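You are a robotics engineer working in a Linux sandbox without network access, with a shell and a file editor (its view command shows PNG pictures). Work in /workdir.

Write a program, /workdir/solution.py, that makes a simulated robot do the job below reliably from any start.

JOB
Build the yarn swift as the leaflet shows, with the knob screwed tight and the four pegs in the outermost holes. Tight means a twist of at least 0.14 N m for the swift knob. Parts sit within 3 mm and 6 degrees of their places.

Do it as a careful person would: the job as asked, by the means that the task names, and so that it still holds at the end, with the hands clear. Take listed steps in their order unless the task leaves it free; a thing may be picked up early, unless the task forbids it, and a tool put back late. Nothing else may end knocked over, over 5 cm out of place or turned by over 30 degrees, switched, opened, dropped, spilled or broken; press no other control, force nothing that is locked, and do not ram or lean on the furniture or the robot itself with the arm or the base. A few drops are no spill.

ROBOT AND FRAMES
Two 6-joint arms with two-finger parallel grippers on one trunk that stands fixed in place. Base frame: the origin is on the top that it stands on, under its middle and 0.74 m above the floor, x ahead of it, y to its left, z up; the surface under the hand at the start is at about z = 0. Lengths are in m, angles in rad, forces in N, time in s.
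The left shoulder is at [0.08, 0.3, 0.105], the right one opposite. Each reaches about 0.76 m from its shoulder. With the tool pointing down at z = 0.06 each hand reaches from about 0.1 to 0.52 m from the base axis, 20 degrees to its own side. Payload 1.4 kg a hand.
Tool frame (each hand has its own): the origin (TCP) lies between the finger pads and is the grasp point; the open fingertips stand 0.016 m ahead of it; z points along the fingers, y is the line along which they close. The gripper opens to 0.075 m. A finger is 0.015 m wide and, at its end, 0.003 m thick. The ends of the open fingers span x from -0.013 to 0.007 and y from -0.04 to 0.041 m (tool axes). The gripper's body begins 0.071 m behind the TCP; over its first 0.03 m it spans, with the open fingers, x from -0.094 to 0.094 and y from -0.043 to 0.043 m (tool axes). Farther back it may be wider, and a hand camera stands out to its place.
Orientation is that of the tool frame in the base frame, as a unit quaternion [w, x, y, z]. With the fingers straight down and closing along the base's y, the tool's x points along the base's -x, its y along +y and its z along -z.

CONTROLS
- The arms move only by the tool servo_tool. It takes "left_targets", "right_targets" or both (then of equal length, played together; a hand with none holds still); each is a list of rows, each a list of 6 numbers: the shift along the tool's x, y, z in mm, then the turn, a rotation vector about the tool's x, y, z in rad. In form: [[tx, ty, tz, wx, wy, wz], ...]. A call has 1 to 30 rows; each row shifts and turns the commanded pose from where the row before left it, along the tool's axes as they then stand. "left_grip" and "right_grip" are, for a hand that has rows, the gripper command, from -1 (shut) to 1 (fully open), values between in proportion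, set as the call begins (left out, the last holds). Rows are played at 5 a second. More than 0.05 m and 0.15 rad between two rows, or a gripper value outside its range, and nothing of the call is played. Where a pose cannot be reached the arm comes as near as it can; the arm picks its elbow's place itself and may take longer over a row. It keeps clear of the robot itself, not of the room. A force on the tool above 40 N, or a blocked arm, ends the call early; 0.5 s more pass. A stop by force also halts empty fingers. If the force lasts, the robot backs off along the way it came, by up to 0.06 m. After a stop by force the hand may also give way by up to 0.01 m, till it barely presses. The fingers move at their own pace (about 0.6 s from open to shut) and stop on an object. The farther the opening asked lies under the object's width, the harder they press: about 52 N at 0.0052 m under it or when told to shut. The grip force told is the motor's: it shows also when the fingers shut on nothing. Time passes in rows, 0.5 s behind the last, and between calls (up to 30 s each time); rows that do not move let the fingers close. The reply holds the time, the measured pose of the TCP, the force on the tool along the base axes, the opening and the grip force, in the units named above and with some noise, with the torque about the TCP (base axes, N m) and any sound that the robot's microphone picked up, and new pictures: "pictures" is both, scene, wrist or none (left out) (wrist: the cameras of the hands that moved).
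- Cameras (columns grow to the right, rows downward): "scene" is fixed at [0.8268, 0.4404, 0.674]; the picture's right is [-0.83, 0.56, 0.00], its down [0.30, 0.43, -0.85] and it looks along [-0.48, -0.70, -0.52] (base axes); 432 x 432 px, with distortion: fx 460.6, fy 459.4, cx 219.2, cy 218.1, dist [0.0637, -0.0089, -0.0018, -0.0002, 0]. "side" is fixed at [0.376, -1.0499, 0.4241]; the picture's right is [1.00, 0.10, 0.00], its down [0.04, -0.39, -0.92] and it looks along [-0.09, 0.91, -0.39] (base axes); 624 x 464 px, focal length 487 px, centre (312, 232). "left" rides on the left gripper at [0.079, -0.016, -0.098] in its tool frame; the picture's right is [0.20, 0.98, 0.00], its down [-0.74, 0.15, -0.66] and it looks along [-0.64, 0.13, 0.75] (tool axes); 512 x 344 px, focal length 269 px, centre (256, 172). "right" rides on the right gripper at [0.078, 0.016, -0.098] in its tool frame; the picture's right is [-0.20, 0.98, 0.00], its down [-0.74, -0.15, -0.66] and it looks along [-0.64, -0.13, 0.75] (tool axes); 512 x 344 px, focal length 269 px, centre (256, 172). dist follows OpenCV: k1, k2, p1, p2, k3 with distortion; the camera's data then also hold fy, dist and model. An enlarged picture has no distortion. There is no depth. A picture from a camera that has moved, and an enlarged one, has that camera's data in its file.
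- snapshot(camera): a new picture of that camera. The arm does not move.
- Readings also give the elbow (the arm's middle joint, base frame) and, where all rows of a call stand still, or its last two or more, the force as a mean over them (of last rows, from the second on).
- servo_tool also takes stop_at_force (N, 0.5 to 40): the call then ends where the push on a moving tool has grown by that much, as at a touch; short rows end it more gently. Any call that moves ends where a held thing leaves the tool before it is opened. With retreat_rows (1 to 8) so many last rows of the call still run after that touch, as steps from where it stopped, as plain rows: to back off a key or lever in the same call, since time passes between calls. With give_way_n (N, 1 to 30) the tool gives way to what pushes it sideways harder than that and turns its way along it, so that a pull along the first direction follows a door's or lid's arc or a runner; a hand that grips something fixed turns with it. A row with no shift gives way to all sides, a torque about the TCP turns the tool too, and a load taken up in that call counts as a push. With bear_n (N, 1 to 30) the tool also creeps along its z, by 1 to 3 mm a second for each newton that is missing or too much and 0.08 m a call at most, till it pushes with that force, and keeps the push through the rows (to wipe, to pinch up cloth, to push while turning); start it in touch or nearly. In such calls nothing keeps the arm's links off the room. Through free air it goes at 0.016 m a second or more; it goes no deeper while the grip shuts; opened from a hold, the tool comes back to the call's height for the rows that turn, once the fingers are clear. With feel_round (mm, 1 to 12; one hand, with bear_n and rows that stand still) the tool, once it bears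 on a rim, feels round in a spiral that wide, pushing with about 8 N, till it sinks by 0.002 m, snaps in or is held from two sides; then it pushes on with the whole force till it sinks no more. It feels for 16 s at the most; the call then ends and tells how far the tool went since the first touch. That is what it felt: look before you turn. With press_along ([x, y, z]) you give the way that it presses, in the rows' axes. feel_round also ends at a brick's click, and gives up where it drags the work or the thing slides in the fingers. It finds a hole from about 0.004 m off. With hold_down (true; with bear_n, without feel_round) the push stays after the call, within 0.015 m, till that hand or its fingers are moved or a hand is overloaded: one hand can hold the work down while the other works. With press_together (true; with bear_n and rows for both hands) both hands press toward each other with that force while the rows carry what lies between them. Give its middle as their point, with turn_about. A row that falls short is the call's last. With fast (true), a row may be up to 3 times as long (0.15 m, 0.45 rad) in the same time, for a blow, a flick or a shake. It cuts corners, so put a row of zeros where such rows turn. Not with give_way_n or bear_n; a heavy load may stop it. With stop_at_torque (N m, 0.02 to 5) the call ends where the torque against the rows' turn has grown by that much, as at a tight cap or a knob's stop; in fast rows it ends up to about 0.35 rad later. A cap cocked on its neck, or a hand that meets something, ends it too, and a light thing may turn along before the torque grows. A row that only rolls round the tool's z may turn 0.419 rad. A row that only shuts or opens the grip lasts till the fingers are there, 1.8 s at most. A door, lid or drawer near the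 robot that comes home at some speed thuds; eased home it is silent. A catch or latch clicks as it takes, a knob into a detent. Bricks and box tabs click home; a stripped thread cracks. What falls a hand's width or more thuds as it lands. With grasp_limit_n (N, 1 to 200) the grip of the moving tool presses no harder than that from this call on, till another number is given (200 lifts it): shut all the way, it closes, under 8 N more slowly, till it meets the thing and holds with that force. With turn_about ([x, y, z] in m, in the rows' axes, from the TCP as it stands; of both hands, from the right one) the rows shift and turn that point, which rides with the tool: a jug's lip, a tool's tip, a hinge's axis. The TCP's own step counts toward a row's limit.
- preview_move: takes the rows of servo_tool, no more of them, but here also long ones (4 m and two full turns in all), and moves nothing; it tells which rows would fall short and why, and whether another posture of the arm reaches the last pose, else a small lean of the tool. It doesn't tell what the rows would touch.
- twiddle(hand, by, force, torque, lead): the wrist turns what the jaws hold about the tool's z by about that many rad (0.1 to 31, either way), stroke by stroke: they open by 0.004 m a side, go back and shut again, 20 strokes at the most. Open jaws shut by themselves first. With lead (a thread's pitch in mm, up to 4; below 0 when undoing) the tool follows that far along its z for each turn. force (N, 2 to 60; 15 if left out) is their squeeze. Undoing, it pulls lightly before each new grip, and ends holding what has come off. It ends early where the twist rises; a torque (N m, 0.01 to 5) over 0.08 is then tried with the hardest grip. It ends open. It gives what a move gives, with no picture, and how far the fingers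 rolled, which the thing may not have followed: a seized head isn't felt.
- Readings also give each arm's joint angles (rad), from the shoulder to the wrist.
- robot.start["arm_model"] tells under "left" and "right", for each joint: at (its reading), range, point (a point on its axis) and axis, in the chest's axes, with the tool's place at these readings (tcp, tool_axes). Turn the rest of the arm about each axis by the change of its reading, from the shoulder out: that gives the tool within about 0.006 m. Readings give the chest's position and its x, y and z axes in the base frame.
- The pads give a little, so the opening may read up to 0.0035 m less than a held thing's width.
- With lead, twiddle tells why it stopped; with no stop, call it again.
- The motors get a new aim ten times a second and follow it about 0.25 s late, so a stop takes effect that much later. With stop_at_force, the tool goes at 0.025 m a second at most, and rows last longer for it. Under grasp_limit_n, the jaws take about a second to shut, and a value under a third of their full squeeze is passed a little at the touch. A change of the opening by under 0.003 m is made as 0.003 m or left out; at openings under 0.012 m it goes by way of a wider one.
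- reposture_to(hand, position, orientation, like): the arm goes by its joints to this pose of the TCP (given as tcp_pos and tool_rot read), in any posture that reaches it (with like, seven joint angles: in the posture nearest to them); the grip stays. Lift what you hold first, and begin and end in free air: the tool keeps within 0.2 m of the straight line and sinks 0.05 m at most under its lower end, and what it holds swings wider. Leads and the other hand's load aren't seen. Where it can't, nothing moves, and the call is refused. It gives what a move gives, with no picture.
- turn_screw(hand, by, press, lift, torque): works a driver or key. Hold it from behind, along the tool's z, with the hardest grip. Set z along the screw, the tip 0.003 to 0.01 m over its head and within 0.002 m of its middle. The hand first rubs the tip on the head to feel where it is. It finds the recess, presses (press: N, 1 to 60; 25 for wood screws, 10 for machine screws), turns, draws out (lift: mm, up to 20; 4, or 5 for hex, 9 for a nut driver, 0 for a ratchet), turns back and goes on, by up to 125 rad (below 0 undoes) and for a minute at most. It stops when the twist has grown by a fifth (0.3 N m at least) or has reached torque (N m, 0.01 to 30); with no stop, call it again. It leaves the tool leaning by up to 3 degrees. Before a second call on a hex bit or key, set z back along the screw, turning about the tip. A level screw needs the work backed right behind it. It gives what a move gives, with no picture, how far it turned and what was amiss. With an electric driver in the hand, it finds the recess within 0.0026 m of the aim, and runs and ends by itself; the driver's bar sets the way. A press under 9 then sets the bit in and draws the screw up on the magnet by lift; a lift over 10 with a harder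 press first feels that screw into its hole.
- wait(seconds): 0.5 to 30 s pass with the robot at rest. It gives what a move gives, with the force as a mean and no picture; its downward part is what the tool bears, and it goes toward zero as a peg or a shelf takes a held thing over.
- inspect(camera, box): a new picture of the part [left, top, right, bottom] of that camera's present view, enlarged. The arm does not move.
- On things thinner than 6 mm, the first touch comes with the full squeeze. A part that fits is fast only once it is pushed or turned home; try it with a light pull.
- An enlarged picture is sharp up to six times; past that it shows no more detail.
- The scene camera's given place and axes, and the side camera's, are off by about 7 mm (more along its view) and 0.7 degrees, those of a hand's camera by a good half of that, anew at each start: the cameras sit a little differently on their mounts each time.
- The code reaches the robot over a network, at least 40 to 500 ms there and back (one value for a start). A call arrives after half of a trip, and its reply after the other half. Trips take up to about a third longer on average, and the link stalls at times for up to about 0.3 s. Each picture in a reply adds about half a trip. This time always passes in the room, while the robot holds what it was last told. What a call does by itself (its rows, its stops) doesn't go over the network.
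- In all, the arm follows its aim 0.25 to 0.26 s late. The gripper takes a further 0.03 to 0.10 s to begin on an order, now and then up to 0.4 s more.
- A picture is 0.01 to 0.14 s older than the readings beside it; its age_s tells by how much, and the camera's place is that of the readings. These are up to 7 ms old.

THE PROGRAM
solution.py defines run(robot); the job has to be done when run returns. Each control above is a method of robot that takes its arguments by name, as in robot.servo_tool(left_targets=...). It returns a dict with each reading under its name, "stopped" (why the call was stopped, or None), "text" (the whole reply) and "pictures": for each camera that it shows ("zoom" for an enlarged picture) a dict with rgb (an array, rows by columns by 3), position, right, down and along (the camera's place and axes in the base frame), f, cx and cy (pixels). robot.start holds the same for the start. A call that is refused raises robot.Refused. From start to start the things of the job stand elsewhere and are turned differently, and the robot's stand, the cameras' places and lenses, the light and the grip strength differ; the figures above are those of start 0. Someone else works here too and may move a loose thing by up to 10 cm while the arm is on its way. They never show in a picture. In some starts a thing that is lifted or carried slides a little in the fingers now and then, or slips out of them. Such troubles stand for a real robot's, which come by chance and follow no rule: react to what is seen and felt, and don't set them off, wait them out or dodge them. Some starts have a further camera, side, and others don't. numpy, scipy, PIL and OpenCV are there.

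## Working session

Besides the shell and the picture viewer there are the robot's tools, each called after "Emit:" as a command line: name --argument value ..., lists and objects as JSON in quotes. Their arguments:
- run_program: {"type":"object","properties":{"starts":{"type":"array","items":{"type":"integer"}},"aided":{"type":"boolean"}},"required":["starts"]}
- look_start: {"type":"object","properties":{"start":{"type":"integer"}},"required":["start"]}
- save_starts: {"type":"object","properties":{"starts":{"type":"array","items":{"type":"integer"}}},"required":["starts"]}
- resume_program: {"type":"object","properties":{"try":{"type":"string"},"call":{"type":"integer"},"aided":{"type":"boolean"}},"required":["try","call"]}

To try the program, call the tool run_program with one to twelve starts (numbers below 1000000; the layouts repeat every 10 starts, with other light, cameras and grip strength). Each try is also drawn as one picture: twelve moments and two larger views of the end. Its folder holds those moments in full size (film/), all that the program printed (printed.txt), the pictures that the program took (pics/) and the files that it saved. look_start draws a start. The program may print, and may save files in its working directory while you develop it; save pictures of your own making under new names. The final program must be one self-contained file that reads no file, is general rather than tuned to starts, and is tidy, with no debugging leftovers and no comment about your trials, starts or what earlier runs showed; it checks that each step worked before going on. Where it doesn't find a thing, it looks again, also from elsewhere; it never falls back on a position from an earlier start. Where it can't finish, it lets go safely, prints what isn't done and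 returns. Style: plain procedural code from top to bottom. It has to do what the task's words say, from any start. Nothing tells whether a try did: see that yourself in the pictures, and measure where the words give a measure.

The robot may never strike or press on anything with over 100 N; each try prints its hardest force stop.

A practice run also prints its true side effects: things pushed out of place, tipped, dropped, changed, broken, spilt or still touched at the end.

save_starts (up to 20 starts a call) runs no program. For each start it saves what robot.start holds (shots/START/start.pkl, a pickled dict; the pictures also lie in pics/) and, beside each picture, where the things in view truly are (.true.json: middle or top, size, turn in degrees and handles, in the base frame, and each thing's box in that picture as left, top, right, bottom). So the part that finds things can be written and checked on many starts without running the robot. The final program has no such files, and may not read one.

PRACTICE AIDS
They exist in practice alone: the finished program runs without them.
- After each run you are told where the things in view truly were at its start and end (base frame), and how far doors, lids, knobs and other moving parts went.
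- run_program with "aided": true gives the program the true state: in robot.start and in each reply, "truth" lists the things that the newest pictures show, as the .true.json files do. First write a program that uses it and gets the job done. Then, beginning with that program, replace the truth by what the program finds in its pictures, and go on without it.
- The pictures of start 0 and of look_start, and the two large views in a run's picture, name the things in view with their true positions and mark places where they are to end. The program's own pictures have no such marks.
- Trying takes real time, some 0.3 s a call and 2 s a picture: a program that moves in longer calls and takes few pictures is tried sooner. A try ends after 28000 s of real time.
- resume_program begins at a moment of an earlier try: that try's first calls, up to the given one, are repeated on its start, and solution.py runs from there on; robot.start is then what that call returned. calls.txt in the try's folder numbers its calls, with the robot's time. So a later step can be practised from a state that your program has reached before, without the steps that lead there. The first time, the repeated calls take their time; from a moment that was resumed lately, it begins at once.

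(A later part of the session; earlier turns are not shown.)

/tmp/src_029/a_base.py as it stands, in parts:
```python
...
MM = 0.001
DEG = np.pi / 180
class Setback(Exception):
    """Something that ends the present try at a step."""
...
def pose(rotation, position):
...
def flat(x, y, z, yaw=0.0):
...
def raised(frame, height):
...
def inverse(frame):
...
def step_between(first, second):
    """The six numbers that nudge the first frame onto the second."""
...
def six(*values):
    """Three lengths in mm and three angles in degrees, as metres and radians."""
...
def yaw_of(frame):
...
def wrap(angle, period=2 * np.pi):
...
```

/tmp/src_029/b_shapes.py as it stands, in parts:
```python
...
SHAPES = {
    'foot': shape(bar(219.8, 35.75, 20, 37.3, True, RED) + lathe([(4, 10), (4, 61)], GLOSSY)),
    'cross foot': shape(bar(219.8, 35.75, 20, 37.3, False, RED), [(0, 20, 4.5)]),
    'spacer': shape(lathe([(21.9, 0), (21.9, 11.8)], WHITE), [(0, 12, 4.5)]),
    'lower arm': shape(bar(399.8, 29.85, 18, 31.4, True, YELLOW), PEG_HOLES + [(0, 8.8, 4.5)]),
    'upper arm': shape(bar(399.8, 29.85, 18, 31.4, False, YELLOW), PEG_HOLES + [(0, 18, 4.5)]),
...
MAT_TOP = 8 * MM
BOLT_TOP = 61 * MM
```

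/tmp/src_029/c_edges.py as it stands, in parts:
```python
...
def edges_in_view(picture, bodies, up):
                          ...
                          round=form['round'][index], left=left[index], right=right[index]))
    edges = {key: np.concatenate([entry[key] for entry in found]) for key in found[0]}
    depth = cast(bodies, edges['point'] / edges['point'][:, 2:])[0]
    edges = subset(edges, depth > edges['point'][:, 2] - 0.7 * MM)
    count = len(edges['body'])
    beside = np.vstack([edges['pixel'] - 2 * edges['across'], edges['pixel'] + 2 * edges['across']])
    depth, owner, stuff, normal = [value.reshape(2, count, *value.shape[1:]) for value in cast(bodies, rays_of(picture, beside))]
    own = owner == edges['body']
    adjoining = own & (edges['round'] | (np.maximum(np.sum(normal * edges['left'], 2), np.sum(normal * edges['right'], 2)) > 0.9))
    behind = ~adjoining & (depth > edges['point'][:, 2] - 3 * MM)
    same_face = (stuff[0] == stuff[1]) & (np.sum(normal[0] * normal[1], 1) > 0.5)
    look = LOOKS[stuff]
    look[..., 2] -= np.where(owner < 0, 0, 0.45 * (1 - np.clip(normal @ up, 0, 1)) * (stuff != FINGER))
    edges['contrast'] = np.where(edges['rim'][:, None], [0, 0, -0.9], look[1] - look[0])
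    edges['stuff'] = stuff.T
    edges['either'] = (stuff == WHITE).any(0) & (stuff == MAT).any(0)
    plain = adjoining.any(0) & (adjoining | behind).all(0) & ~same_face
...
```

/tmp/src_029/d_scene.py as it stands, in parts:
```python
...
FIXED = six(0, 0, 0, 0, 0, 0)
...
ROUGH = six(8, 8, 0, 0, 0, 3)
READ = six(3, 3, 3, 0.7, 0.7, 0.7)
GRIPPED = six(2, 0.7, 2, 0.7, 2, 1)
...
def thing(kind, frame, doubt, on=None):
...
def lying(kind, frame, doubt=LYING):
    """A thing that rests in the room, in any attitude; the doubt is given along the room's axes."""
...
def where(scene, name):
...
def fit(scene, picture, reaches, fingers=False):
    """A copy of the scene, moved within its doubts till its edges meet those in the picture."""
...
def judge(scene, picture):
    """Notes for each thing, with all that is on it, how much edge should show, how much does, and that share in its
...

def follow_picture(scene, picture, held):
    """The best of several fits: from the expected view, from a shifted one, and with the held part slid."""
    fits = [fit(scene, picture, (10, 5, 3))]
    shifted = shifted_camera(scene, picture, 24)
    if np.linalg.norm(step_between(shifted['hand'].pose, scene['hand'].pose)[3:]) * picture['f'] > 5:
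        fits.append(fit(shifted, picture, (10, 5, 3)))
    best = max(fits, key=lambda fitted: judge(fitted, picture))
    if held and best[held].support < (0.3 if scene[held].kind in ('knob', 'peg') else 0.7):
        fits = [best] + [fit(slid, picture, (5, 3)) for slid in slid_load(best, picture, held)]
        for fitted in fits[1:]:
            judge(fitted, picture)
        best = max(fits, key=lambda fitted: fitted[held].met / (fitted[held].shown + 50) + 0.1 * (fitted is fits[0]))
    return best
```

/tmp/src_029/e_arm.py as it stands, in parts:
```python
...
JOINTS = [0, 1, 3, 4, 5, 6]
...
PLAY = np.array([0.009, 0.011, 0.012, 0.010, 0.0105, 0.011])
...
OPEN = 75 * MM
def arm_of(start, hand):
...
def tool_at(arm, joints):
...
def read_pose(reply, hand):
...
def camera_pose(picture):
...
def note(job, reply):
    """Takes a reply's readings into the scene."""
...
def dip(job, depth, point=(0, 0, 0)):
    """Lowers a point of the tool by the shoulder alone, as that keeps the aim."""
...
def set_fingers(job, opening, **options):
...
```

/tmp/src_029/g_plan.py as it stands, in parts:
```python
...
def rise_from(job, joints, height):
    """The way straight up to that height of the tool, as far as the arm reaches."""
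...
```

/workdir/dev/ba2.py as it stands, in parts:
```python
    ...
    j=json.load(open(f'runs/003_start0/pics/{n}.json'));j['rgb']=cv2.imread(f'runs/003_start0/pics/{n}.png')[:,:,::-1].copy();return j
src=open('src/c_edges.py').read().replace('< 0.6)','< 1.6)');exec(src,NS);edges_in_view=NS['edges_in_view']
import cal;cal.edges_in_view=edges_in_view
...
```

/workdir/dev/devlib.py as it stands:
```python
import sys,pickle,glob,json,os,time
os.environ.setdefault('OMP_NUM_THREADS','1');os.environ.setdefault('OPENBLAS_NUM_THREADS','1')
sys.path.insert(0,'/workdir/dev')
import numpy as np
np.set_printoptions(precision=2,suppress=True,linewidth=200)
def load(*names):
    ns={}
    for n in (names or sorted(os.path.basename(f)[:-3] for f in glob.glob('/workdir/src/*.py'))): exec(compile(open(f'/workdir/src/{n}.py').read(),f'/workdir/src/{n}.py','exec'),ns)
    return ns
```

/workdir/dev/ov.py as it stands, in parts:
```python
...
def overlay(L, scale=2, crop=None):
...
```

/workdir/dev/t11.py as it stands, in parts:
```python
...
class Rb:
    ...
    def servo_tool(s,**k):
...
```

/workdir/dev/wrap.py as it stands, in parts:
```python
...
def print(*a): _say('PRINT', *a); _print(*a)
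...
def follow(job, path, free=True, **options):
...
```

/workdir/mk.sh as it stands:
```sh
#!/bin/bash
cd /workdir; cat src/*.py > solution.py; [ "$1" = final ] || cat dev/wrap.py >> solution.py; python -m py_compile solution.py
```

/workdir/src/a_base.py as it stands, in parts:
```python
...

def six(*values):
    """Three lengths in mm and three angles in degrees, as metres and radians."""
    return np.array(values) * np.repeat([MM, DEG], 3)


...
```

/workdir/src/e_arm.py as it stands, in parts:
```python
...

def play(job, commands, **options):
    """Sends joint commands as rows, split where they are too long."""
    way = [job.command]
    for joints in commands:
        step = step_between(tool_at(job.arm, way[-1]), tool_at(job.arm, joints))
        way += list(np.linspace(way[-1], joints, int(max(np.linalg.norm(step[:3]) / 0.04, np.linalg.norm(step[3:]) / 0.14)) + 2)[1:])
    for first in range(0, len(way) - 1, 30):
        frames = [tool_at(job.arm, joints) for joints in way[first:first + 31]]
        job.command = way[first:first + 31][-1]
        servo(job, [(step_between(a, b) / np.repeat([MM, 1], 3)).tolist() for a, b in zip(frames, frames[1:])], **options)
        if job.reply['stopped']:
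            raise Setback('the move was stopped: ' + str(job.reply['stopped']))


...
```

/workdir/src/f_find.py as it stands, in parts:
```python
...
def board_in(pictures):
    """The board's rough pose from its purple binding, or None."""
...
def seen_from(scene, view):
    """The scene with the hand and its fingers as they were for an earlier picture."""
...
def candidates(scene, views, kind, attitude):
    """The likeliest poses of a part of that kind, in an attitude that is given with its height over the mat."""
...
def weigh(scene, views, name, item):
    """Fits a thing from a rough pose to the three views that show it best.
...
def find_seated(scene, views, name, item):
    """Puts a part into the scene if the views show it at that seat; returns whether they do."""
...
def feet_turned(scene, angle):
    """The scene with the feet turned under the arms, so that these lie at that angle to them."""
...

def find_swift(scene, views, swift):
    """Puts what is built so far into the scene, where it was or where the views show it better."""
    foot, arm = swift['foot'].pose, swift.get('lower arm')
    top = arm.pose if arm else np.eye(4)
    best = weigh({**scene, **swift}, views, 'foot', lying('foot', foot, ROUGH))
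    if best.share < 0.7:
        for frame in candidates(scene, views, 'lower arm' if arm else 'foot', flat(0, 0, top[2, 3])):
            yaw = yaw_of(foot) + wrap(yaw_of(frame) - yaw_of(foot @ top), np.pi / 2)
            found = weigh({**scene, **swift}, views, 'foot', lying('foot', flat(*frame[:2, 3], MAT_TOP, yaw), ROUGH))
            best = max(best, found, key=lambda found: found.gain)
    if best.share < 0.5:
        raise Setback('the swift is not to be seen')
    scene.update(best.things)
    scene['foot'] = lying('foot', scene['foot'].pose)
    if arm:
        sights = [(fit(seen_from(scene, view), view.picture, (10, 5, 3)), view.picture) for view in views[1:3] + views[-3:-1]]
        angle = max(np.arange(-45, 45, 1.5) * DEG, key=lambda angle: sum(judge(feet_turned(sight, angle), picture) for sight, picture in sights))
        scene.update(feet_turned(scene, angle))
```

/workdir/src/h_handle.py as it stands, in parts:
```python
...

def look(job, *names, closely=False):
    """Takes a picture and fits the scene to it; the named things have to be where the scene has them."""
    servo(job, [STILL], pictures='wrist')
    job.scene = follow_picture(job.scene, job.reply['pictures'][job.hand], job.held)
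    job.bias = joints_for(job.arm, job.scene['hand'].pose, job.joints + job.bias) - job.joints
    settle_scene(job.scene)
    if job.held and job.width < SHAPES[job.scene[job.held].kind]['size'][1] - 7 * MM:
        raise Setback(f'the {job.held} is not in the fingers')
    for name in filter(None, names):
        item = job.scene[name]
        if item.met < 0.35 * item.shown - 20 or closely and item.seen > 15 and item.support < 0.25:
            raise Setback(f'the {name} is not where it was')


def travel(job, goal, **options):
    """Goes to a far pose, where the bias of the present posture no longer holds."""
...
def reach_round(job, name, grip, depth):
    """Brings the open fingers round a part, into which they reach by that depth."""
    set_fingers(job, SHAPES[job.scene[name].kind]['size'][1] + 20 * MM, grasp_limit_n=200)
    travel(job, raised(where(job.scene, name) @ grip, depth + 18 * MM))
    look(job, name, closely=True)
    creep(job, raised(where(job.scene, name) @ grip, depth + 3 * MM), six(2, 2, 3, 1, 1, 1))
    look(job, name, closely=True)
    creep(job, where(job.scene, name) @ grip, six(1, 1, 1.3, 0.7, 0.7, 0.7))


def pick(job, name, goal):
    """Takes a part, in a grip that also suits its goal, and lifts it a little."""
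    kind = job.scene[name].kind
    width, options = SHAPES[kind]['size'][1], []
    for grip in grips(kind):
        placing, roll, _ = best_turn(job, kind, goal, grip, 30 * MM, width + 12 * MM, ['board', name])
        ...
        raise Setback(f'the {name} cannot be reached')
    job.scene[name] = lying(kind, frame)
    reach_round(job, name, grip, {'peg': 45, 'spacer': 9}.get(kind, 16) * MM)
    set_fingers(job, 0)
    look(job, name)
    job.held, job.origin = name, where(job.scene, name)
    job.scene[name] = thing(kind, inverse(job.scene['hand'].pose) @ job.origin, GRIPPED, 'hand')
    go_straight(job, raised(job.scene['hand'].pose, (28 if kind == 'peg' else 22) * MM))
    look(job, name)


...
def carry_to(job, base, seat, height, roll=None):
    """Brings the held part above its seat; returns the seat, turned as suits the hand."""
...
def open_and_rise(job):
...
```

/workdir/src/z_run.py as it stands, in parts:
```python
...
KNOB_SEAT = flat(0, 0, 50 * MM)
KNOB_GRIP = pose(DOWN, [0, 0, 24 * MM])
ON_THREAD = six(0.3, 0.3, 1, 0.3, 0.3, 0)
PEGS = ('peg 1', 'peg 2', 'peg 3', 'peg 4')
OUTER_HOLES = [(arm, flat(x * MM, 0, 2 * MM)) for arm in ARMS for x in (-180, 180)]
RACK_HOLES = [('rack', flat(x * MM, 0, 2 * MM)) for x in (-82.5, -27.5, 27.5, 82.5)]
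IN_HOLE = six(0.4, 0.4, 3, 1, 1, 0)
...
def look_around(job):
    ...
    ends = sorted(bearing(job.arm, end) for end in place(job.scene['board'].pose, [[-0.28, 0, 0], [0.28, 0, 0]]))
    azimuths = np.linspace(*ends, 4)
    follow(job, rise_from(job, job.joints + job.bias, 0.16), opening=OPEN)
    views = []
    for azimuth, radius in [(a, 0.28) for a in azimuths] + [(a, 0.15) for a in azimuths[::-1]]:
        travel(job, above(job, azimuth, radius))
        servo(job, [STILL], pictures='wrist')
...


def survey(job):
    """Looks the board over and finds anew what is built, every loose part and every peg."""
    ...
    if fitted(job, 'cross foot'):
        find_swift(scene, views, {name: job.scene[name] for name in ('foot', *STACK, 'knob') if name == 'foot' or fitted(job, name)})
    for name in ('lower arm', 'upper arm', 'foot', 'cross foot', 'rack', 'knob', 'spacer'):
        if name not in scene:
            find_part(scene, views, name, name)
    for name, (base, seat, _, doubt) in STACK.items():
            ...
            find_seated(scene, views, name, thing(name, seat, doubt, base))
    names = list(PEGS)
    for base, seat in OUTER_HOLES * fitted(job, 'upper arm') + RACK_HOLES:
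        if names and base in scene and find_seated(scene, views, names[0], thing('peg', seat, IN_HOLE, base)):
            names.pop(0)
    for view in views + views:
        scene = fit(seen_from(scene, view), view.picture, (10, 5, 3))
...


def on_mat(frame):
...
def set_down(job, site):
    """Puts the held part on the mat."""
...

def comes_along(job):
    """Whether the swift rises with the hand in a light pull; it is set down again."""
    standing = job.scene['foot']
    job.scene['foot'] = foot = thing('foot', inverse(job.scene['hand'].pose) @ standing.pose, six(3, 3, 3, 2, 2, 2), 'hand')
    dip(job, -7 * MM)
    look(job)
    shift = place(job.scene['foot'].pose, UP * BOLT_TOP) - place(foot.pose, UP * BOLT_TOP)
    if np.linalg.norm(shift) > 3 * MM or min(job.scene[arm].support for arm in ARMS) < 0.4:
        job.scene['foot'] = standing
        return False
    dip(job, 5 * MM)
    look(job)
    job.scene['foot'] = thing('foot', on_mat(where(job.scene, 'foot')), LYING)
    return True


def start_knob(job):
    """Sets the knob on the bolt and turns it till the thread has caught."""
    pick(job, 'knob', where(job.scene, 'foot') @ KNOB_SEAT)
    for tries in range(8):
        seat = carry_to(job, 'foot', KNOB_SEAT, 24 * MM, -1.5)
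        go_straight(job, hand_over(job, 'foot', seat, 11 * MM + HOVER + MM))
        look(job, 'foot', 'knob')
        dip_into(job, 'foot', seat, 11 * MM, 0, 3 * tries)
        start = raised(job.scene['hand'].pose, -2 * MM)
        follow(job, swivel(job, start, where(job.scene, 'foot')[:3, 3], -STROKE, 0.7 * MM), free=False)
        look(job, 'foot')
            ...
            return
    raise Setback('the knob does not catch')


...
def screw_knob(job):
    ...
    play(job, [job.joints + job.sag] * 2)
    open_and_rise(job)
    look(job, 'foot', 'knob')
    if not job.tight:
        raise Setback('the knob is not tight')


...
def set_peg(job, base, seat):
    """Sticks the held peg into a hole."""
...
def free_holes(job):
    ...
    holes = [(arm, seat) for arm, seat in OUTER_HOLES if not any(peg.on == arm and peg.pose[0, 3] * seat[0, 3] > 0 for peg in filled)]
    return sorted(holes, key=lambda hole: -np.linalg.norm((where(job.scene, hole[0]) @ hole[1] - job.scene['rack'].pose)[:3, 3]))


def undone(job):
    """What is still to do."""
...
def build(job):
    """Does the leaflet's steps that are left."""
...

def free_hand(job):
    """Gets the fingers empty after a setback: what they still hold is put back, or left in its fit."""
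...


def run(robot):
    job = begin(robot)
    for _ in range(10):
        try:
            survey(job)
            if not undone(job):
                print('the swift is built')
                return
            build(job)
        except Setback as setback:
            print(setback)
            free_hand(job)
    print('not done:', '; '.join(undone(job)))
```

```bash
cd /workdir && python - <<'E'
import pickle,glob,numpy as np,sys
sys.path.insert(0,'dev')
from ov import *
for d in sorted(glob.glob('runs/030_start*')+glob.glob('runs/029_start*')):
    st, LOG, calls = pickle.load(open(d+'/log.pkl','rb'))
    print(d[5:].ljust(12), np.array(st['right_tcp_pos'])*1000, np.array(st['right_tool_rot'])*1000, *[(LOG[i]['sag']*1000).round().astype(int) for i in (0,12,25,45,60)], (LOG[60]['extra']['play']*1000).round())
E
```

```text
029_start0   [ 397.9 -294.3  122.8] [ -10.    2. 1000.    5.] [-1 -1 -4  0 -2  0] [ 1  2 -7  4  4 -1] [ 1 -1 -6  4  4  0] [ 1  7 -9  0  3 -1] [  1   9 -13   2   2  -1] [10. 15. 13.  8. 10. 12.]
029_start2   [ 397.3 -295.1  122.7] [ -10.    4. 1000.    4.] [ 1 -3  0  0  1  0] [ 3 -3 -1  3  3  2] [ 2 -4 -1  3 -1  4] [ 0 -2 -4  1  1  0] [ 1 -5 -6  7  5  2] [ 9. 13. 13.  7.  9. 13.]
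029_start4   [ 397.5 -294.3  122.6] [ -10.    3. 1000.    6.] [ 1 -2 -4  3  1 -2] [ 1 -1 -4  5 -1  1] [ 0 -3 -1  2  3  2] [ 0 -4  0  3  3  0] [ 1 -6  2  6  1  2] [ 9. 15. 15. 10. 13. 12.]
029_start7   [ 398.  -294.6  123.2] [  -9.    3. 1000.    5.] [-1 -2  0  0  0 -2] [ 1 -2 -2  2  4  1] [ 1  0 -2  2  4  2] [ 2 -2 -1 -3  1  1] [ 3 -3 -6  7 -1  2] [ 9. 15. 11.  9. 13. 11.]
030_start1   [ 397.7 -294.9  122.1] [ -10.    3. 1000.    5.] [ 2  1 -1  0 -1  5] [ 2  1 -6  4  0  4] [ 2  1  2 -8  6  0] [-1 -7  4 -7  5 -3] [ -2 -11  11  -9  11  -3] [ 8. 16.  9. 13. 12.  7.]
030_start10  [ 397.6 -294.2  122.7] [ -10.    3. 1000.    5.] [-2 -3 -1  0  0 -1] [-1 -3 -3  4  4  0] [ 0 -3 -1  1  4  0] [ 0 -4 -4  4  0 -2] [-2 -6 -2  8  5 -1] [ 9. 15. 15.  8. 11. 10.]
030_start11  [ 398.  -295.1  122. ] [ -10.    3. 1000.    5.] [-2  0  0  2 -1  2] [-2 -1 -4  5  0 -1] [-2 -2 -4  3 -3  1] [-1 -4 -4  1  1 -2] [ 0  3 -8  3  4 -1] [ 9. 16. 12. 10. 12.  9.]
030_start12  [ 397.4 -294.9  122.7] [ -10.    3. 1000.    5.] [ 2 -6 -2  1  1  2] [ 1 -1 -2  3  0  2] [ 1 -2 -2  3 -4  2] [ 1 -3 -2  2  0  2] [ 1  0 -1 -1  0  2] [ 8. 14. 14. 10. 11. 10.]
030_start13  [ 397.3 -295.1  122.3] [ -10.    4. 1000.    5.] [-1  0  0 -1 -1 -1] [ 0  1 -4  2  3  2] [ 0  1 -4  2  3  2] [-2  0 -4  3 -1  0] [-2 -1 -6  2 -2 -1] [ 8. 18. 13.  9. 11. 10.]
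030_start14  [ 397.7 -294.1  122.9] [ -10.    3. 1000.    6.] [-1  0 -2  2  1 -3] [ 2 -4  0  4  0  1] [ 4 -5  1  0  1  3] [ 6  1 -4  1  2  6] [ 3  4 -4  0  1  3] [ 8. 14. 12.  9. 13.  8.]
030_start15  [ 398.4 -295.1  122.7] [  -9.    4. 1000.    6.] [ 2 -2 -2 -1  0  4] [ 1  0 -3  0  1  1] [ 1  0 -4 -2 -1  1] [-1 -1 -9 -3  1 -1] [  0   0 -13   4   3   0] [ 7. 16. 12. 11. 11. 13.]
030_start3   [ 397.4 -295.2  122.4] [ -11.    3. 1000.    5.] [-2  0 -6  3  0  1] [-1 -1 -7  8  2  2] [ 4 -1 -6  7  2  2] [ 1 -5 -6  8  0  1] [  1  -1 -13  11  -1   1] [ 8. 17. 15.  9. 12. 11.]
030_start5   [ 397.9 -294.7  122.5] [  -9.    4. 1000.    6.] [-1 -2 -1  0  2  0] [ 0  0 -3  4  3  0] [ 0 -2 -4  2  2 -1] [-1 -7 -1  7  5 -3] [-2 -7  0  4  1 -3] [ 6. 17. 13. 10. 13. 12.]
030_start6   [ 397.8 -294.4  122.9] [ -10.    2. 1000.    5.] [ 0 -2  2 -2 -1  2] [ 1 -1  0  5  4  2] [ 1 -1  0  1  4  3] [-1 -2  6 -2  2  2] [ 0  3 -5 -1 -1  1] [ 9. 15. 13.  8. 11. 10.]
030_start8   [ 398.7 -294.8  122.4] [  -9.    4. 1000.    4.] [ 2 -4  0 -4  1  4] [ 3 -2  0  0  4  3] [ 2 -1 -4  0  2  3] [ 2 -4 -4  3  2  3] [ 2 -4 -1  3  8  3] [ 9. 18. 13.  8. 10. 11.]
030_start9   [ 397.6 -295.3  122.9] [ -10.    3. 1000.    4.] [ 0 -3 -1 -1  1  1] [ 2 -2  0  0  6  2] [ 6 -1  0  0  6  4] [ 3 -4  3  2  3  2] [ 6 -3  2  1  1  4] [ 9. 17. 13. 10. 10. 10.]
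```

```bash
cd /workdir && grep -l "left the tool" runs/*/log.txt; python - <<'E'
import pickle,glob,numpy as np,sys
sys.path.insert(0,'dev')
from ov import *
for d in ['runs/030_start1','runs/030_start14']+glob.glob('runs/02[7-9]_start*'):
    st, LOG, calls = pickle.load(open(d+'/log.pkl','rb'))
    for i,(n,k,o) in enumerate(calls):
        if o.get('stopped') and 'left the tool' in o['stopped']:
            print(d)
            for j in range(i-3,i+2):
                n,k,o=calls[j]
                print('   ',j+1,len(k.get('right_targets',[])),o['clock'],o['right_tcp_pos'],o['right_width'],o['right_grip_force'],(o['stopped'] or '')[:50],[(t['centre'],t['yaw'],t['tilt']) for t in o.get('truth') or [] if t['name'] in ('cross foot',)])
E
```

```text
runs/008_start1/log.txt
runs/009_start0/log.txt
runs/028_start0/log.txt
runs/030_start1/log.txt
runs/030_start14/log.txt
runs/030_start1
    87 1 223.0 [0.2804, -0.608, 0.0302] 0.0357 54.7  [([0.258, -0.592, 0.018], 0.0, 180)]
    88 7 225.1 [0.2802, -0.6072, 0.0461] 0.0357 55.5  [([0.257, -0.591, 0.033], 0.0, 179)]
    89 1 225.9 [0.2803, -0.6072, 0.0462] 0.0357 55.3  [([0.257, -0.591, 0.033], 0.0, 179)]
    90 30 228.2 [0.2796, -0.606, 0.0965] 0.0 42.7 stopped in row 7 (right hand): the held thing left [([0.264, -0.592, 0.018], -1.0, 180)]
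    91 3 229.6 [0.2793, -0.606, 0.0959] 0.0141 0.0  [([0.264, -0.592, 0.018], -1.0, 180)]
runs/030_start1
    117 1 301.8 [0.2864, -0.6108, 0.0313] 0.0357 54.9  [([0.264, -0.592, 0.018], -1.0, 180)]
    118 7 303.9 [0.2849, -0.6087, 0.0476] 0.0357 54.9  [([0.263, -0.591, 0.033], -1.0, 179)]
    119 1 304.6 [0.2849, -0.6087, 0.0477] 0.0357 54.8  [([0.263, -0.591, 0.033], -1.0, 179)]
    120 28 307.6 [0.286, -0.6033, 0.087] 0.0 37.0 stopped in row 7 (right hand): the held thing left [([0.268, -0.593, 0.018], -1.0, 180)]
    121 3 308.9 [0.2857, -0.6035, 0.087] 0.0141 0.1  [([0.268, -0.593, 0.018], -1.0, 180)]
runs/030_start1
    268 1 685.8 [0.2923, -0.6109, 0.0303] 0.0357 55.3  [([0.27, -0.593, 0.018], 0.0, 180)]
    269 7 687.9 [0.2902, -0.6079, 0.0454] 0.0357 55.0  [([0.268, -0.591, 0.032], 0.0, 179)]
    270 1 688.7 [0.2902, -0.6079, 0.0455] 0.0357 55.2  [([0.268, -0.591, 0.032], 0.0, 179)]
    271 28 690.7 [0.2903, -0.6054, 0.0866] 0.0 42.4 stopped in row 6 (right hand): the held thing left [([0.273, -0.591, 0.018], -1.0, 180)]
    272 3 692.1 [0.2899, -0.6051, 0.086] 0.0141 0.1  [([0.273, -0.591, 0.018], -1.0, 180)]
runs/030_start14
    120 7 226.1 [0.3649, -0.2552, 0.0272] 0.0498 0.1  [([0.233, -0.298, 0.018], 135.0, 180)]
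    121 3 227.5 [0.3658, -0.2557, 0.0272] 0.0295 52.3  [([0.233, -0.298, 0.018], 135.0, 180)]
    122 1 228.3 [0.3658, -0.2557, 0.0272] 0.0295 51.9  [([0.233, -0.298, 0.018], 135.0, 180)]
    123 7 230.0 [0.3644, -0.2556, 0.0482] 0.0 40.6 stopped in row 6 (right hand): the held thing left [([0.233, -0.298, 0.018], 135.0, 180)]
    124 3 231.4 [0.3645, -0.2556, 0.0479] 0.0141 0.1  [([0.233, -0.298, 0.018], 135.0, 180)]
runs/028_start0
    47 1 108.1 [0.2847, -0.5968, 0.0309] 0.0356 52.7  [([0.258, -0.59, 0.018], -180.0, 180)]
    48 7 110.3 [0.2846, -0.5983, 0.0482] 0.0354 50.3  [([0.26, -0.592, 0.018], 180.0, 180)]
    49 1 111.2 [0.2845, -0.5983, 0.0484] 0.0354 50.5  [([0.26, -0.592, 0.018], 180.0, 180)]
    50 30 112.8 [0.2856, -0.6003, 0.0538] 0.0 40.7 stopped in row 1 (right hand): the held thing left [([0.26, -0.59, 0.018], -180.0, 180)]
    51 3 114.3 [0.2857, -0.6001, 0.0538] 0.014 0.2  [([0.26, -0.59, 0.018], -180.0, 180)]
```

```bash
cd /workdir && cp -r src /tmp/src_030 && python - <<'E'
import re
def sub(f, a, b):
    s=open(f).read(); assert s.count(a)==1, (f, a, s.count(a)); open(f,'w').write(s.replace(a,b))
sub('src/c_edges.py', "np.sum(normal * edges['right'], 2)) > 0.9))", "np.sum(normal * edges['right'], 2)) > 0.65))")
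sub('src/d_scene.py', '''def follow_picture(scene, picture, held):
    """The best of several fits: from the expected view, from a shifted one, and with the held part slid."""
''', '''def refit_pushed(scene, picture):
    """The scene, or a better fit in which the things in the room that are poorly met have been pushed a little."""
    pushed = [name for name, item in scene.items() if item.on is None and name not in ('hand', 'board')
              and item.shown > 100 and item.met < 0.65 * item.shown]
    if not pushed:
        return scene
    fitted = fit({**scene, **{name: lying(scene[name].kind, scene[name].pose, ROUGH) for name in pushed}}, picture, (16, 10, 5, 3))
    for name in pushed:
        fitted[name].doubt = scene[name].doubt
    return fitted if judge(fitted, picture) > judge(scene, picture) + 100 else scene


def follow_picture(scene, picture, held):
    """The best of several fits: from the expected view, from a shifted one, with things pushed and the held part slid."""
''')
sub('src/d_scene.py', "    best = max(fits, key=lambda fitted: judge(fitted, picture))\n", "    best = refit_pushed(max(fits, key=lambda fitted: judge(fitted, picture)), picture)\n")
E
cat > dev/t21.py <<'E'
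import sys, pickle, glob; sys.path.insert(0,'/workdir/dev')
from ov import *
st, LOG, calls = pickle.load(open('runs/030_start14/log.pkl','rb')); arm=arm_of(st,'right')
i=82
prev=LOG[i-1]; L=LOG[i]
sc={n:copy(v) for n,v in prev['scene'].items()}
sc['hand'].pose=sc['hand'].expected=tool_at(arm,L['joints']+prev['bias'])
for n in ('finger -','finger +'): sc[n]=L['scene'][n]
f0=fit(sc,L['picture'],(10,5,3)); print(judge(f0,L['picture']), {n:(round(v.shown),round(v.met),round(v.support,2)) for n,v in f0.items() if v.kind and v.shown})
f=follow_picture(sc,L['picture'],'knob'); print(judge(f,L['picture']), {n:(round(v.shown),round(v.met),round(v.support,2)) for n,v in f.items() if v.kind and v.shown})
for s in (prev['scene'],L['scene'],f): print(s['foot'].pose[:3,3]*1000,yaw_of(s['foot'].pose)/DEG,yaw_of(s['lower arm'].pose)/DEG, step_between(where(s,'foot')@KNOB_SEAT,where(s,'knob'))/six(1,1,1,1,1,1))
cv2.imwrite('/tmp/o.png',np.hstack([overlay(dict(picture=L['picture'],scene=s),1.5) for s in (f0,f)]))
E
python dev/t21.py
```

```text
1159.3089335366196 {'board': (719, 714, np.float64(0.84)), 'foot': (2161, 1175, np.float64(0.38)), 'cross foot': (282, 139, np.float64(0.18)), 'lower arm': (1687, 920, np.float64(0.33)), 'upper arm': (958, 679, np.float64(0.7)), 'knob': (264, 264, np.float64(0.99))}
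2038.438022230639 {'board': (718, 712, np.float64(0.84)), 'foot': (2306, 1687, np.float64(0.69)), 'cross foot': (279, 163, np.float64(0.56)), 'spacer': (10, 10, np.float64(0.68)), 'lower arm': (1735, 1329, np.float64(0.72)), 'upper arm': (961, 697, np.float64(0.7)), 'knob': (264, 264, np.float64(0.99))}
[ 241.28 -296.09    8.  ] 44.30896911211674 -0.2398295807742385 [-0.19 -1.53  9.42  1.31  0.56 60.  ]
[ 241.38 -296.12    8.  ] 44.06183601714031 -0.3821212560518649 [   0.16   -3.34    8.37    0.69   -2.25 -128.7 ]
[ 243.46 -298.37    8.  ] 42.06786034288135 -0.03302541827257395 [   0.35    0.22    8.25    0.73   -2.32 -126.73]
```

View /tmp/o.png

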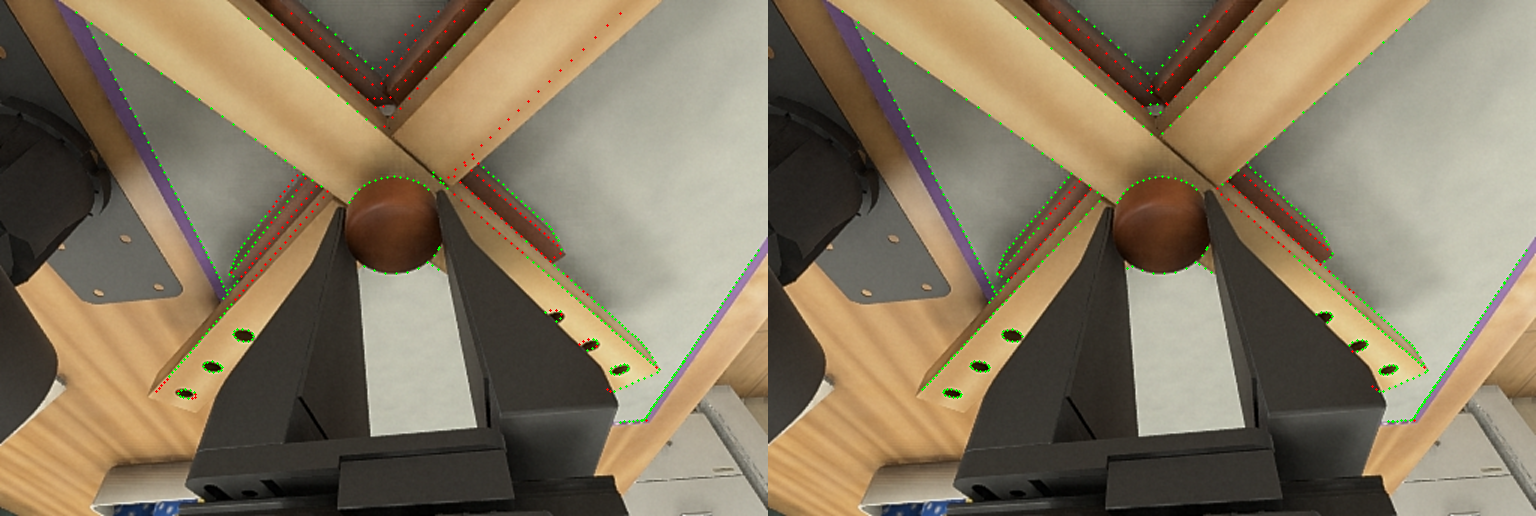

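```bash
cd /workdir && cat > dev/sub.py <<'E'
def sub(f, a, b):
    f = '/workdir/src/' + f + '.py'
    s=open(f).read(); assert s.count(a)==1, (f, a, s.count(a)); open(f,'w').write(s.replace(a,b))
def func(f, name, new):
    import re
    f = '/workdir/src/' + f + '.py'
    s=open(f).read()
    m=re.search(r'^def '+name+r'\(.*?(?=^\S|\Z)', s[:], re.S|re.M)
    start=m.start(); rest=s[start:]; n=re.search(r'\n\n\n(?=\S)|\n*\Z', rest)
    open(f,'w').write(s[:start]+new.strip('\n')+rest[n.start():])
E
python - <<'E'
import sys; sys.path.insert(0,'/workdir/dev')
from sub import *
sub('e_arm', '''def play(job, commands, **options):''', '''def anchor(job):
    """Commands the present pose outright, as the sum of all rows and stops drifts from where it is reckoned to be."""
    frame = tool_at(job.arm, job.joints)
    x, y, z, w = Rotation.from_matrix(frame[:3, :3]).as_quat()
    try:
        reply = job.robot.reposture_to(hand=job.hand, position=frame[:3, 3].tolist(), orientation=[w, x, y, z],
                                       like=list(job.reply[job.hand + '_joint angles']))
    except job.robot.Refused:
        return
    job.command, job.sag = job.joints, np.zeros(6)
    note(job, reply)


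def play(job, commands, **options):''')
sub('h_handle', '''        if item.met < 0.35 * item.shown - 20 or closely and item.seen > 15 and item.support < 0.25:
            raise''', '''        doubtful = closely and item.seen > 15 and item.support < 0.25 and (name, job.held) not in job.doubted
        if doubtful:
            job.doubted.add((name, job.held))
        if doubtful or item.met < 0.35 * item.shown - 20:
            raise''')
sub('h_handle', '''    travel(job, raised(where(job.scene, name) @ grip, depth + 18 * MM))
''', '''    anchor(job)
    travel(job, raised(where(job.scene, name) @ grip, depth + 18 * MM))
''')
sub('h_handle', "{'peg': 45, 'spacer': 9}", "{'peg': 53, 'spacer': 9}")
func('z_run', 'begin', '''
def find_board(robot):
    """The board's rough pose, or None, and the last readings. If need be, the hands rise and turn to look from elsewhere."""
    reply, pictures = robot.start, list(robot.start['pictures'].values())
    board = board_in(pictures)
    for roll in (0.06, -0.12, 0.06):
        if board is None:
            rows = [[0, 0, -1, 0, 0, roll]] * 12
            reply = robot.servo_tool(left_targets=rows, right_targets=rows, pictures='both')
            pictures += reply['pictures'].values()
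            board = board_in(pictures)
    return board, reply


def begin(robot, board, reply):
    hand = 'right' if board[1, 3] < 0 else 'left'
    mount = inverse(read_pose(reply, hand)) @ camera_pose(reply['pictures'][hand])
    scene = {'hand': thing(None, np.eye(4), READ), 'camera': thing(None, mount, FIXED, 'hand'),
             'finger -': thing('finger -', np.eye(4), FIXED, 'hand'), 'finger +': thing('finger +', np.eye(4), FIXED, 'hand'),
             'board': thing('board', board, FIXED)}
    joints = np.array(reply[hand + '_joint angles'])[JOINTS]
    job = SimpleNamespace(robot=robot, hand=hand, arm=arm_of(robot.start, hand), joints=joints, command=joints, play=PLAY,
                          bias=np.zeros(6), usual_bias=np.zeros(6), sag=np.zeros(6), scene=scene, held=None, origin=None,
                          tight=False, doubted=set(), surveys=0)
    note(job, reply)
    job.command = job.joints
    return job
''')
sub('z_run', '''    azimuths = np.linspace(*ends, 4)
    follow(job, rise_from(job, job.joints + job.bias, 0.16), opening=OPEN)
    views = []
    for azimuth, radius in [(a, 0.28) for a in azimuths] + [(a, 0.15) for a in azimuths[::-1]]:
''', '''    azimuths = np.linspace(*ends, 4) + 0.2 * np.sin(2.4 * job.surveys)
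    job.surveys += 1
    follow(job, rise_from(job, job.joints + job.bias, 0.16))
    set_fingers(job, OPEN)
    anchor(job)
    views = []
    for azimuth, radius in [(a, 0.28) for a in azimuths] + [(a, 0.15) for a in azimuths[::-1]]:
''')
func('z_run', 'comes_along', '''
def comes_along(job):
    """Whether the swift rises with the knob in a light pull; it is then set down again."""
    standing = job.scene['foot']
    job.scene['foot'] = thing('foot', inverse(job.scene['hand'].pose) @ standing.pose, HANGING, 'hand')
    dip(job, -10 * MM)
    look(job)
    picture = job.reply['pictures'][job.hand]
    left_behind = follow_picture({**job.scene, 'foot': standing}, picture, None)
    best = max(job.scene, left_behind, key=lambda scene: judge(scene, picture))
    if (where(best, 'knob') - where(best, 'foot'))[2, 3] > BOLT_TOP + 1.5 * MM:
        job.scene = left_behind
        return False
    dip(job, max(where(best, 'foot')[2, 3] - MAT_TOP, 0) + MM)
    look(job)
    job.scene['foot'] = lying('foot', on_mat(where(job.scene, 'foot')))
    return True
''')
sub('z_run', '''    for tries in range(8):
        seat = carry_to(job, 'foot', KNOB_SEAT, 24 * MM, -1.5)
''', '''    origin = job.origin
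    for tries in range(8):
        seat = carry_to(job, 'foot', KNOB_SEAT, 24 * MM, -1.5)
''')
sub('z_run', '''        start = raised(job.scene['hand'].pose, -2 * MM)
''', '''        start, job.origin = raised(job.scene['hand'].pose, -2 * MM), None
''')
sub('z_run', '''            return
    raise Setback('the knob does not catch')''', '''            return
        job.origin = origin
    raise Setback('the knob does not catch')''')
sub('z_run', '''ON_THREAD = six(0.3, 0.3, 1, 0.3, 0.3, 0)
''', '''ON_THREAD = six(0.3, 0.3, 1, 0.3, 0.3, 0)
HANGING = six(3, 3, 3, 2, 2, 2)
''')
sub('z_run', '''    for name in ('lower arm', 'upper arm', 'foot', 'cross foot', 'rack', 'knob', 'spacer'):
        if name not in scene:
''', '''    if fitted(job, 'upper arm') and 'knob' not in scene:
        find_seated(scene, views, 'knob', thing('knob', raised(KNOB_SEAT, 8 * MM), ON_THREAD, 'foot'))
    for name in ('lower arm', 'upper arm', 'foot', 'cross foot', 'rack', 'knob', 'spacer'):
        if name not in scene:
''')
func('f_find', 'find_swift', '''
def find_swift(scene, views, swift):
    """Puts what is built so far into the scene, where it was or where the views show it better."""
    foot, arm = swift['foot'].pose, swift.get('lower arm')
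    top = arm.pose if arm else np.eye(4)
    best = weigh({**scene, **swift}, views, 'foot', lying('foot', foot, ROUGH))
    if best.share < 0.7:
        for frame in candidates(scene, views, 'lower arm' if arm else 'foot', flat(0, 0, top[2, 3])):
            yaw = yaw_of(foot) + wrap(yaw_of(frame) - yaw_of(foot @ top), np.pi if arm and 'upper arm' not in swift else np.pi / 2)
            found = weigh({**scene, **swift}, views, 'foot', lying('foot', flat(*frame[:2, 3], MAT_TOP, yaw), ROUGH))
            best = max(best, found, key=lambda found: found.gain)
    scene.update(best.things)
    if arm:
        sights = [(fit(seen_from(scene, view), view.picture, (10, 5, 3)), view.picture) for view in views[1:3] + views[-3:-1]]
        angle = max(np.arange(-45, 45, 1.5) * DEG, key=lambda angle: sum(judge(feet_turned(sight, angle), picture) for sight, picture in sights))
        scene.update(feet_turned(scene, angle))
    if not find_seated(scene, views, 'foot', lying('foot', scene['foot'].pose)):
        raise Setback('the swift is not to be seen')
''')
func('z_run', 'free_hand', '''
def put_back(job):
    if job.scene[job.held].kind == 'peg':
        set_peg(job, None, job.origin)
    else:
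        set_down(job, on_mat(job.origin))


def free_hand(job):
    """Gets the fingers empty after a setback: what they still hold is put back, or left in its fit."""
    try:
        if job.held and job.origin is not None and holds_load(job):
            put_back(job)
    except Setback as setback:
        print(setback)
    job.scene.pop(job.held, None)
    job.held = None
    job.scene = {name: item for name, item in job.scene.items()}
    set_fingers(job, min(job.width + 14 * MM, OPEN))
''')
func('z_run', 'run', '''
def run(robot):
    board, reply = find_board(robot)
    if board is None:
        print('not done: the board with the kit is not to be seen')
        return
    job, states = begin(robot, board, reply), []
    while states.count(undone(job)) < 8:
        try:
            survey(job)
            if not undone(job):
                print('the swift is built')
                return
            build(job)
        except Setback as setback:
            print(setback)
            free_hand(job)
        states.append(undone(job))
    print('not done:', '; '.join(undone(job)))
''')
sub('h_handle', '''    if job.held and job.width < SHAPES[job.scene[job.held].kind]['size'][1] - 7 * MM:
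''', '''    if job.held and not holds_load(job):
''')
sub('h_handle', '''def look(job, *names, closely=False):''', '''def holds_load(job):
    return job.width > SHAPES[job.scene[job.held].kind]['size'][1] - 7 * MM


def look(job, *names, closely=False):''')
E
grep -n "job.scene = {name: item" src/z_run.py; sed -i '/job.scene = {name: item for name, item in job.scene.items()}/d' src/z_run.py; ./mk.sh; tail -50 src/z_run.py
```

```text
321:    job.scene = {name: item for name, item in job.scene.items()}
    if not job.tight:
        screw_knob(job)
    if 'the arms are not over the feet' in undone(job):
        align_arms(job)
    for base, seat in free_holes(job):
        loose = [name for name in PEGS if name in job.scene and not fitted(job, name)]
        if not loose:
            raise Setback('a peg is not to be seen')
        name = min(loose, key=lambda name: np.linalg.norm(where(job.scene, name)[:3, 3] - job.arm.base))
        pick(job, name, where(job.scene, base) @ seat)
        set_peg(job, base, seat)


def put_back(job):
    if job.scene[job.held].kind == 'peg':
        set_peg(job, None, job.origin)
    else:
        set_down(job, on_mat(job.origin))


def free_hand(job):
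    """Gets the fingers empty after a setback: what they still hold is put back, or left in its fit."""
    try:
        if job.held and job.origin is not None and holds_load(job):
            put_back(job)
    except Setback as setback:
        print(setback)
    job.scene.pop(job.held, None)
    job.held = None
    set_fingers(job, min(job.width + 14 * MM, OPEN))


def run(robot):
    board, reply = find_board(robot)
    if board is None:
        print('not done: the board with the kit is not to be seen')
        return
    job, states = begin(robot, board, reply), []
    while states.count(undone(job)) < 8:
        try:
            survey(job)
            if not undone(job):
                print('the swift is built')
                return
            build(job)
        except Setback as setback:
            print(setback)
            free_hand(job)
        states.append(undone(job))
    print('not done:', '; '.join(undone(job)))
```

```bash
cd /workdir && python - <<'E'
import sys; sys.path.insert(0,'/workdir/dev')
from sub import *
func('z_run', 'comes_along', '''
def comes_along(job):
    """Whether the swift rises with the knob in a light pull; it is then set down again."""
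    standing = job.scene['foot']
    job.scene['foot'] = thing('foot', inverse(job.scene['hand'].pose) @ standing.pose, HANGING, 'hand')
    try:
        dip(job, -10 * MM)
        look(job)
    finally:
        hanging, job.scene = job.scene, {**job.scene, 'foot': standing}
    picture = job.reply['pictures'][job.hand]
    best = max(hanging, follow_picture(job.scene, picture, None), key=lambda scene: judge(scene, picture))
    foot = where(best, 'foot')
    job.scene['foot'] = lying('foot', on_mat(foot))
    if where(best, 'knob')[2, 3] - foot[2, 3] > BOLT_TOP + 1.5 * MM:
        return False
    dip(job, max(foot[2, 3] - MAT_TOP, 0) + MM)
    look(job)
    return True
''')
func('z_run', 'put_back', '''
def put_back(job):
    if job.origin.kind == 'peg':
        set_peg(job, job.origin.on, job.origin.pose)
    else:
        set_down(job, job.origin.pose)
''')
sub('z_run', "job.origin is not None and holds_load", "job.origin and holds_load")
sub('h_handle', '''    job.scene[name] = lying(kind, frame)
''', '''    job.origin, job.scene[name] = job.scene[name], lying(kind, frame)
''')
sub('h_handle', '''    job.held, job.origin = name, where(job.scene, name)
    job.scene[name] = thing(kind, inverse(job.scene['hand'].pose) @ job.origin, GRIPPED, 'hand')
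''', '''    job.held, job.scene[name] = name, thing(kind, inverse(job.scene['hand'].pose) @ where(job.scene, name), GRIPPED, 'hand')
''')
E
./mk.sh; python - <<'E'
import pickle,glob,numpy as np,sys
sys.path.insert(0,'dev')
from ov import *
import collections
R=collections.defaultdict(list)
for d in sorted(glob.glob('runs/030_start*')+glob.glob('runs/029_start*')):
    st, LOG, calls = pickle.load(open(d+'/log.pkl','rb'))
    for a,L in zip(LOG,LOG[1:]):
        if L['tag'].startswith('let_go') and a['held']:
            it=L['scene'][a['held']]
            if it.on: R[it.kind].append(step_between(it.expected,it.pose)[2]*1000)
for k,v in R.items(): print(k,np.round(np.percentile(v,[0,10,50,90,100]),1))
E
grep -h "weigh peg" runs/030_start{3,5,6,8,9,10,11}/log.txt | awk '{print $6, $(NF-1)}' | tr -d '%]' | awk '$1>55{printf "%s/%s ", $1,$2} $1<=55 && $1>15{printf "[%s] ", $1}'
```

```text
cross foot [-0.3 -0.1  0.1  0.3  0.3]
spacer [-0.5 -0.4 -0.   0.3  0.5]
lower arm [-0.1  0.   0.2  0.4  0.6]
upper arm [0.1 0.1 0.3 0.4 0.5]
peg [-0.4 -0.2  0.4  0.7  0.9]
94/2. 94/2. 94/2. 82/2. 88/3. 91/2. 92/3. 94/2. 93/2. 95/2. 95/2. 95/2. 89/2. 94/2. 86/2. 96/2. 86/2. 96/2. 92/1. 96/2. 94/2. 95/2. 95/2. 95/2. 89/2. 96/2. 94/2. 95/2. 93/2. 94/2. 95/2. 93/2. 92/3. 96/2. 89/3. 94/2. 92/2. 95/2. 94/2. 94/2. 95/2. 95/2. 94/2. 96/1. 76/3. 95/2. 89/3. 95/2. 92/2. 94/2. 92/2. 91/2. 91/2. 96/2. 90/3. 95/2. 95/2. 96/2. 95/2. 93/3. 85/2. 96/2. 91/2. 95/2. 
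```

```bash
cd /workdir && python - <<'E'
import sys; sys.path.insert(0,'/workdir/dev')
from sub import *
sub('h_handle', '''    open_and_rise(job)
    look(job, name)
''', '''    open_and_rise(job)
    look(job, name)
    if step_between(seat, job.scene[name].pose)[2] > 3 * MM:
        raise Setback(f'the {name} has not gone home')
''')
sub('z_run', '''    names = list(PEGS)
    for base, seat in OUTER_HOLES * fitted(job, 'upper arm') + RACK_HOLES:
        if names and base in scene and find_seated(scene, views, names[0], thing('peg', seat, IN_HOLE, base)):
            names.pop(0)
''', '''    find_pegs(scene, views, OUTER_HOLES * fitted(job, 'upper arm') + RACK_HOLES * ('rack' in scene))
''')
sub('z_run', '''def survey(job):''', '''def find_pegs(scene, views, holes):
    """Puts the pegs into the scene. One that sticks in a hole without being home counts as loose."""
    names = list(PEGS)
    for height in (0, 8 * MM):
        for base, seat in holes:
            taken = [name for name in PEGS if name in scene and distance(where(scene, name), where(scene, base) @ seat) < 20 * MM]
            if names and not taken and find_seated(scene, views, names[0], thing('peg', raised(seat, height), IN_HOLE, base)):
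                name = names.pop(0)
                if step_between(seat, scene[name].pose)[2] > 3 * MM:
                    scene[name] = lying('peg', where(scene, name), IN_HOLE)


def survey(job):''')
sub('z_run', '''        name = min(loose, key=lambda name: np.linalg.norm(where(job.scene, name)[:3, 3] - job.arm.base))
        pick(job, name, where(job.scene, base) @ seat)
''', '''        hole = where(job.scene, base) @ seat
        pick(job, min(loose, key=lambda name: (distance(where(job.scene, name), hole) > 20 * MM,
                                               np.linalg.norm(where(job.scene, name)[:3, 3] - job.arm.base))), hole)
''')
sub('z_run', "-np.linalg.norm((where(job.scene, hole[0]) @ hole[1] - job.scene['rack'].pose)[:3, 3]))", "-distance(where(job.scene, hole[0]) @ hole[1], job.scene['rack'].pose))")
sub('a_base', '''def six(*values):''', '''def distance(first, second):
    return np.linalg.norm(first[:3, 3] - second[:3, 3])


def six(*values):''')
E
./mk.sh
```

```text
(no output)
```

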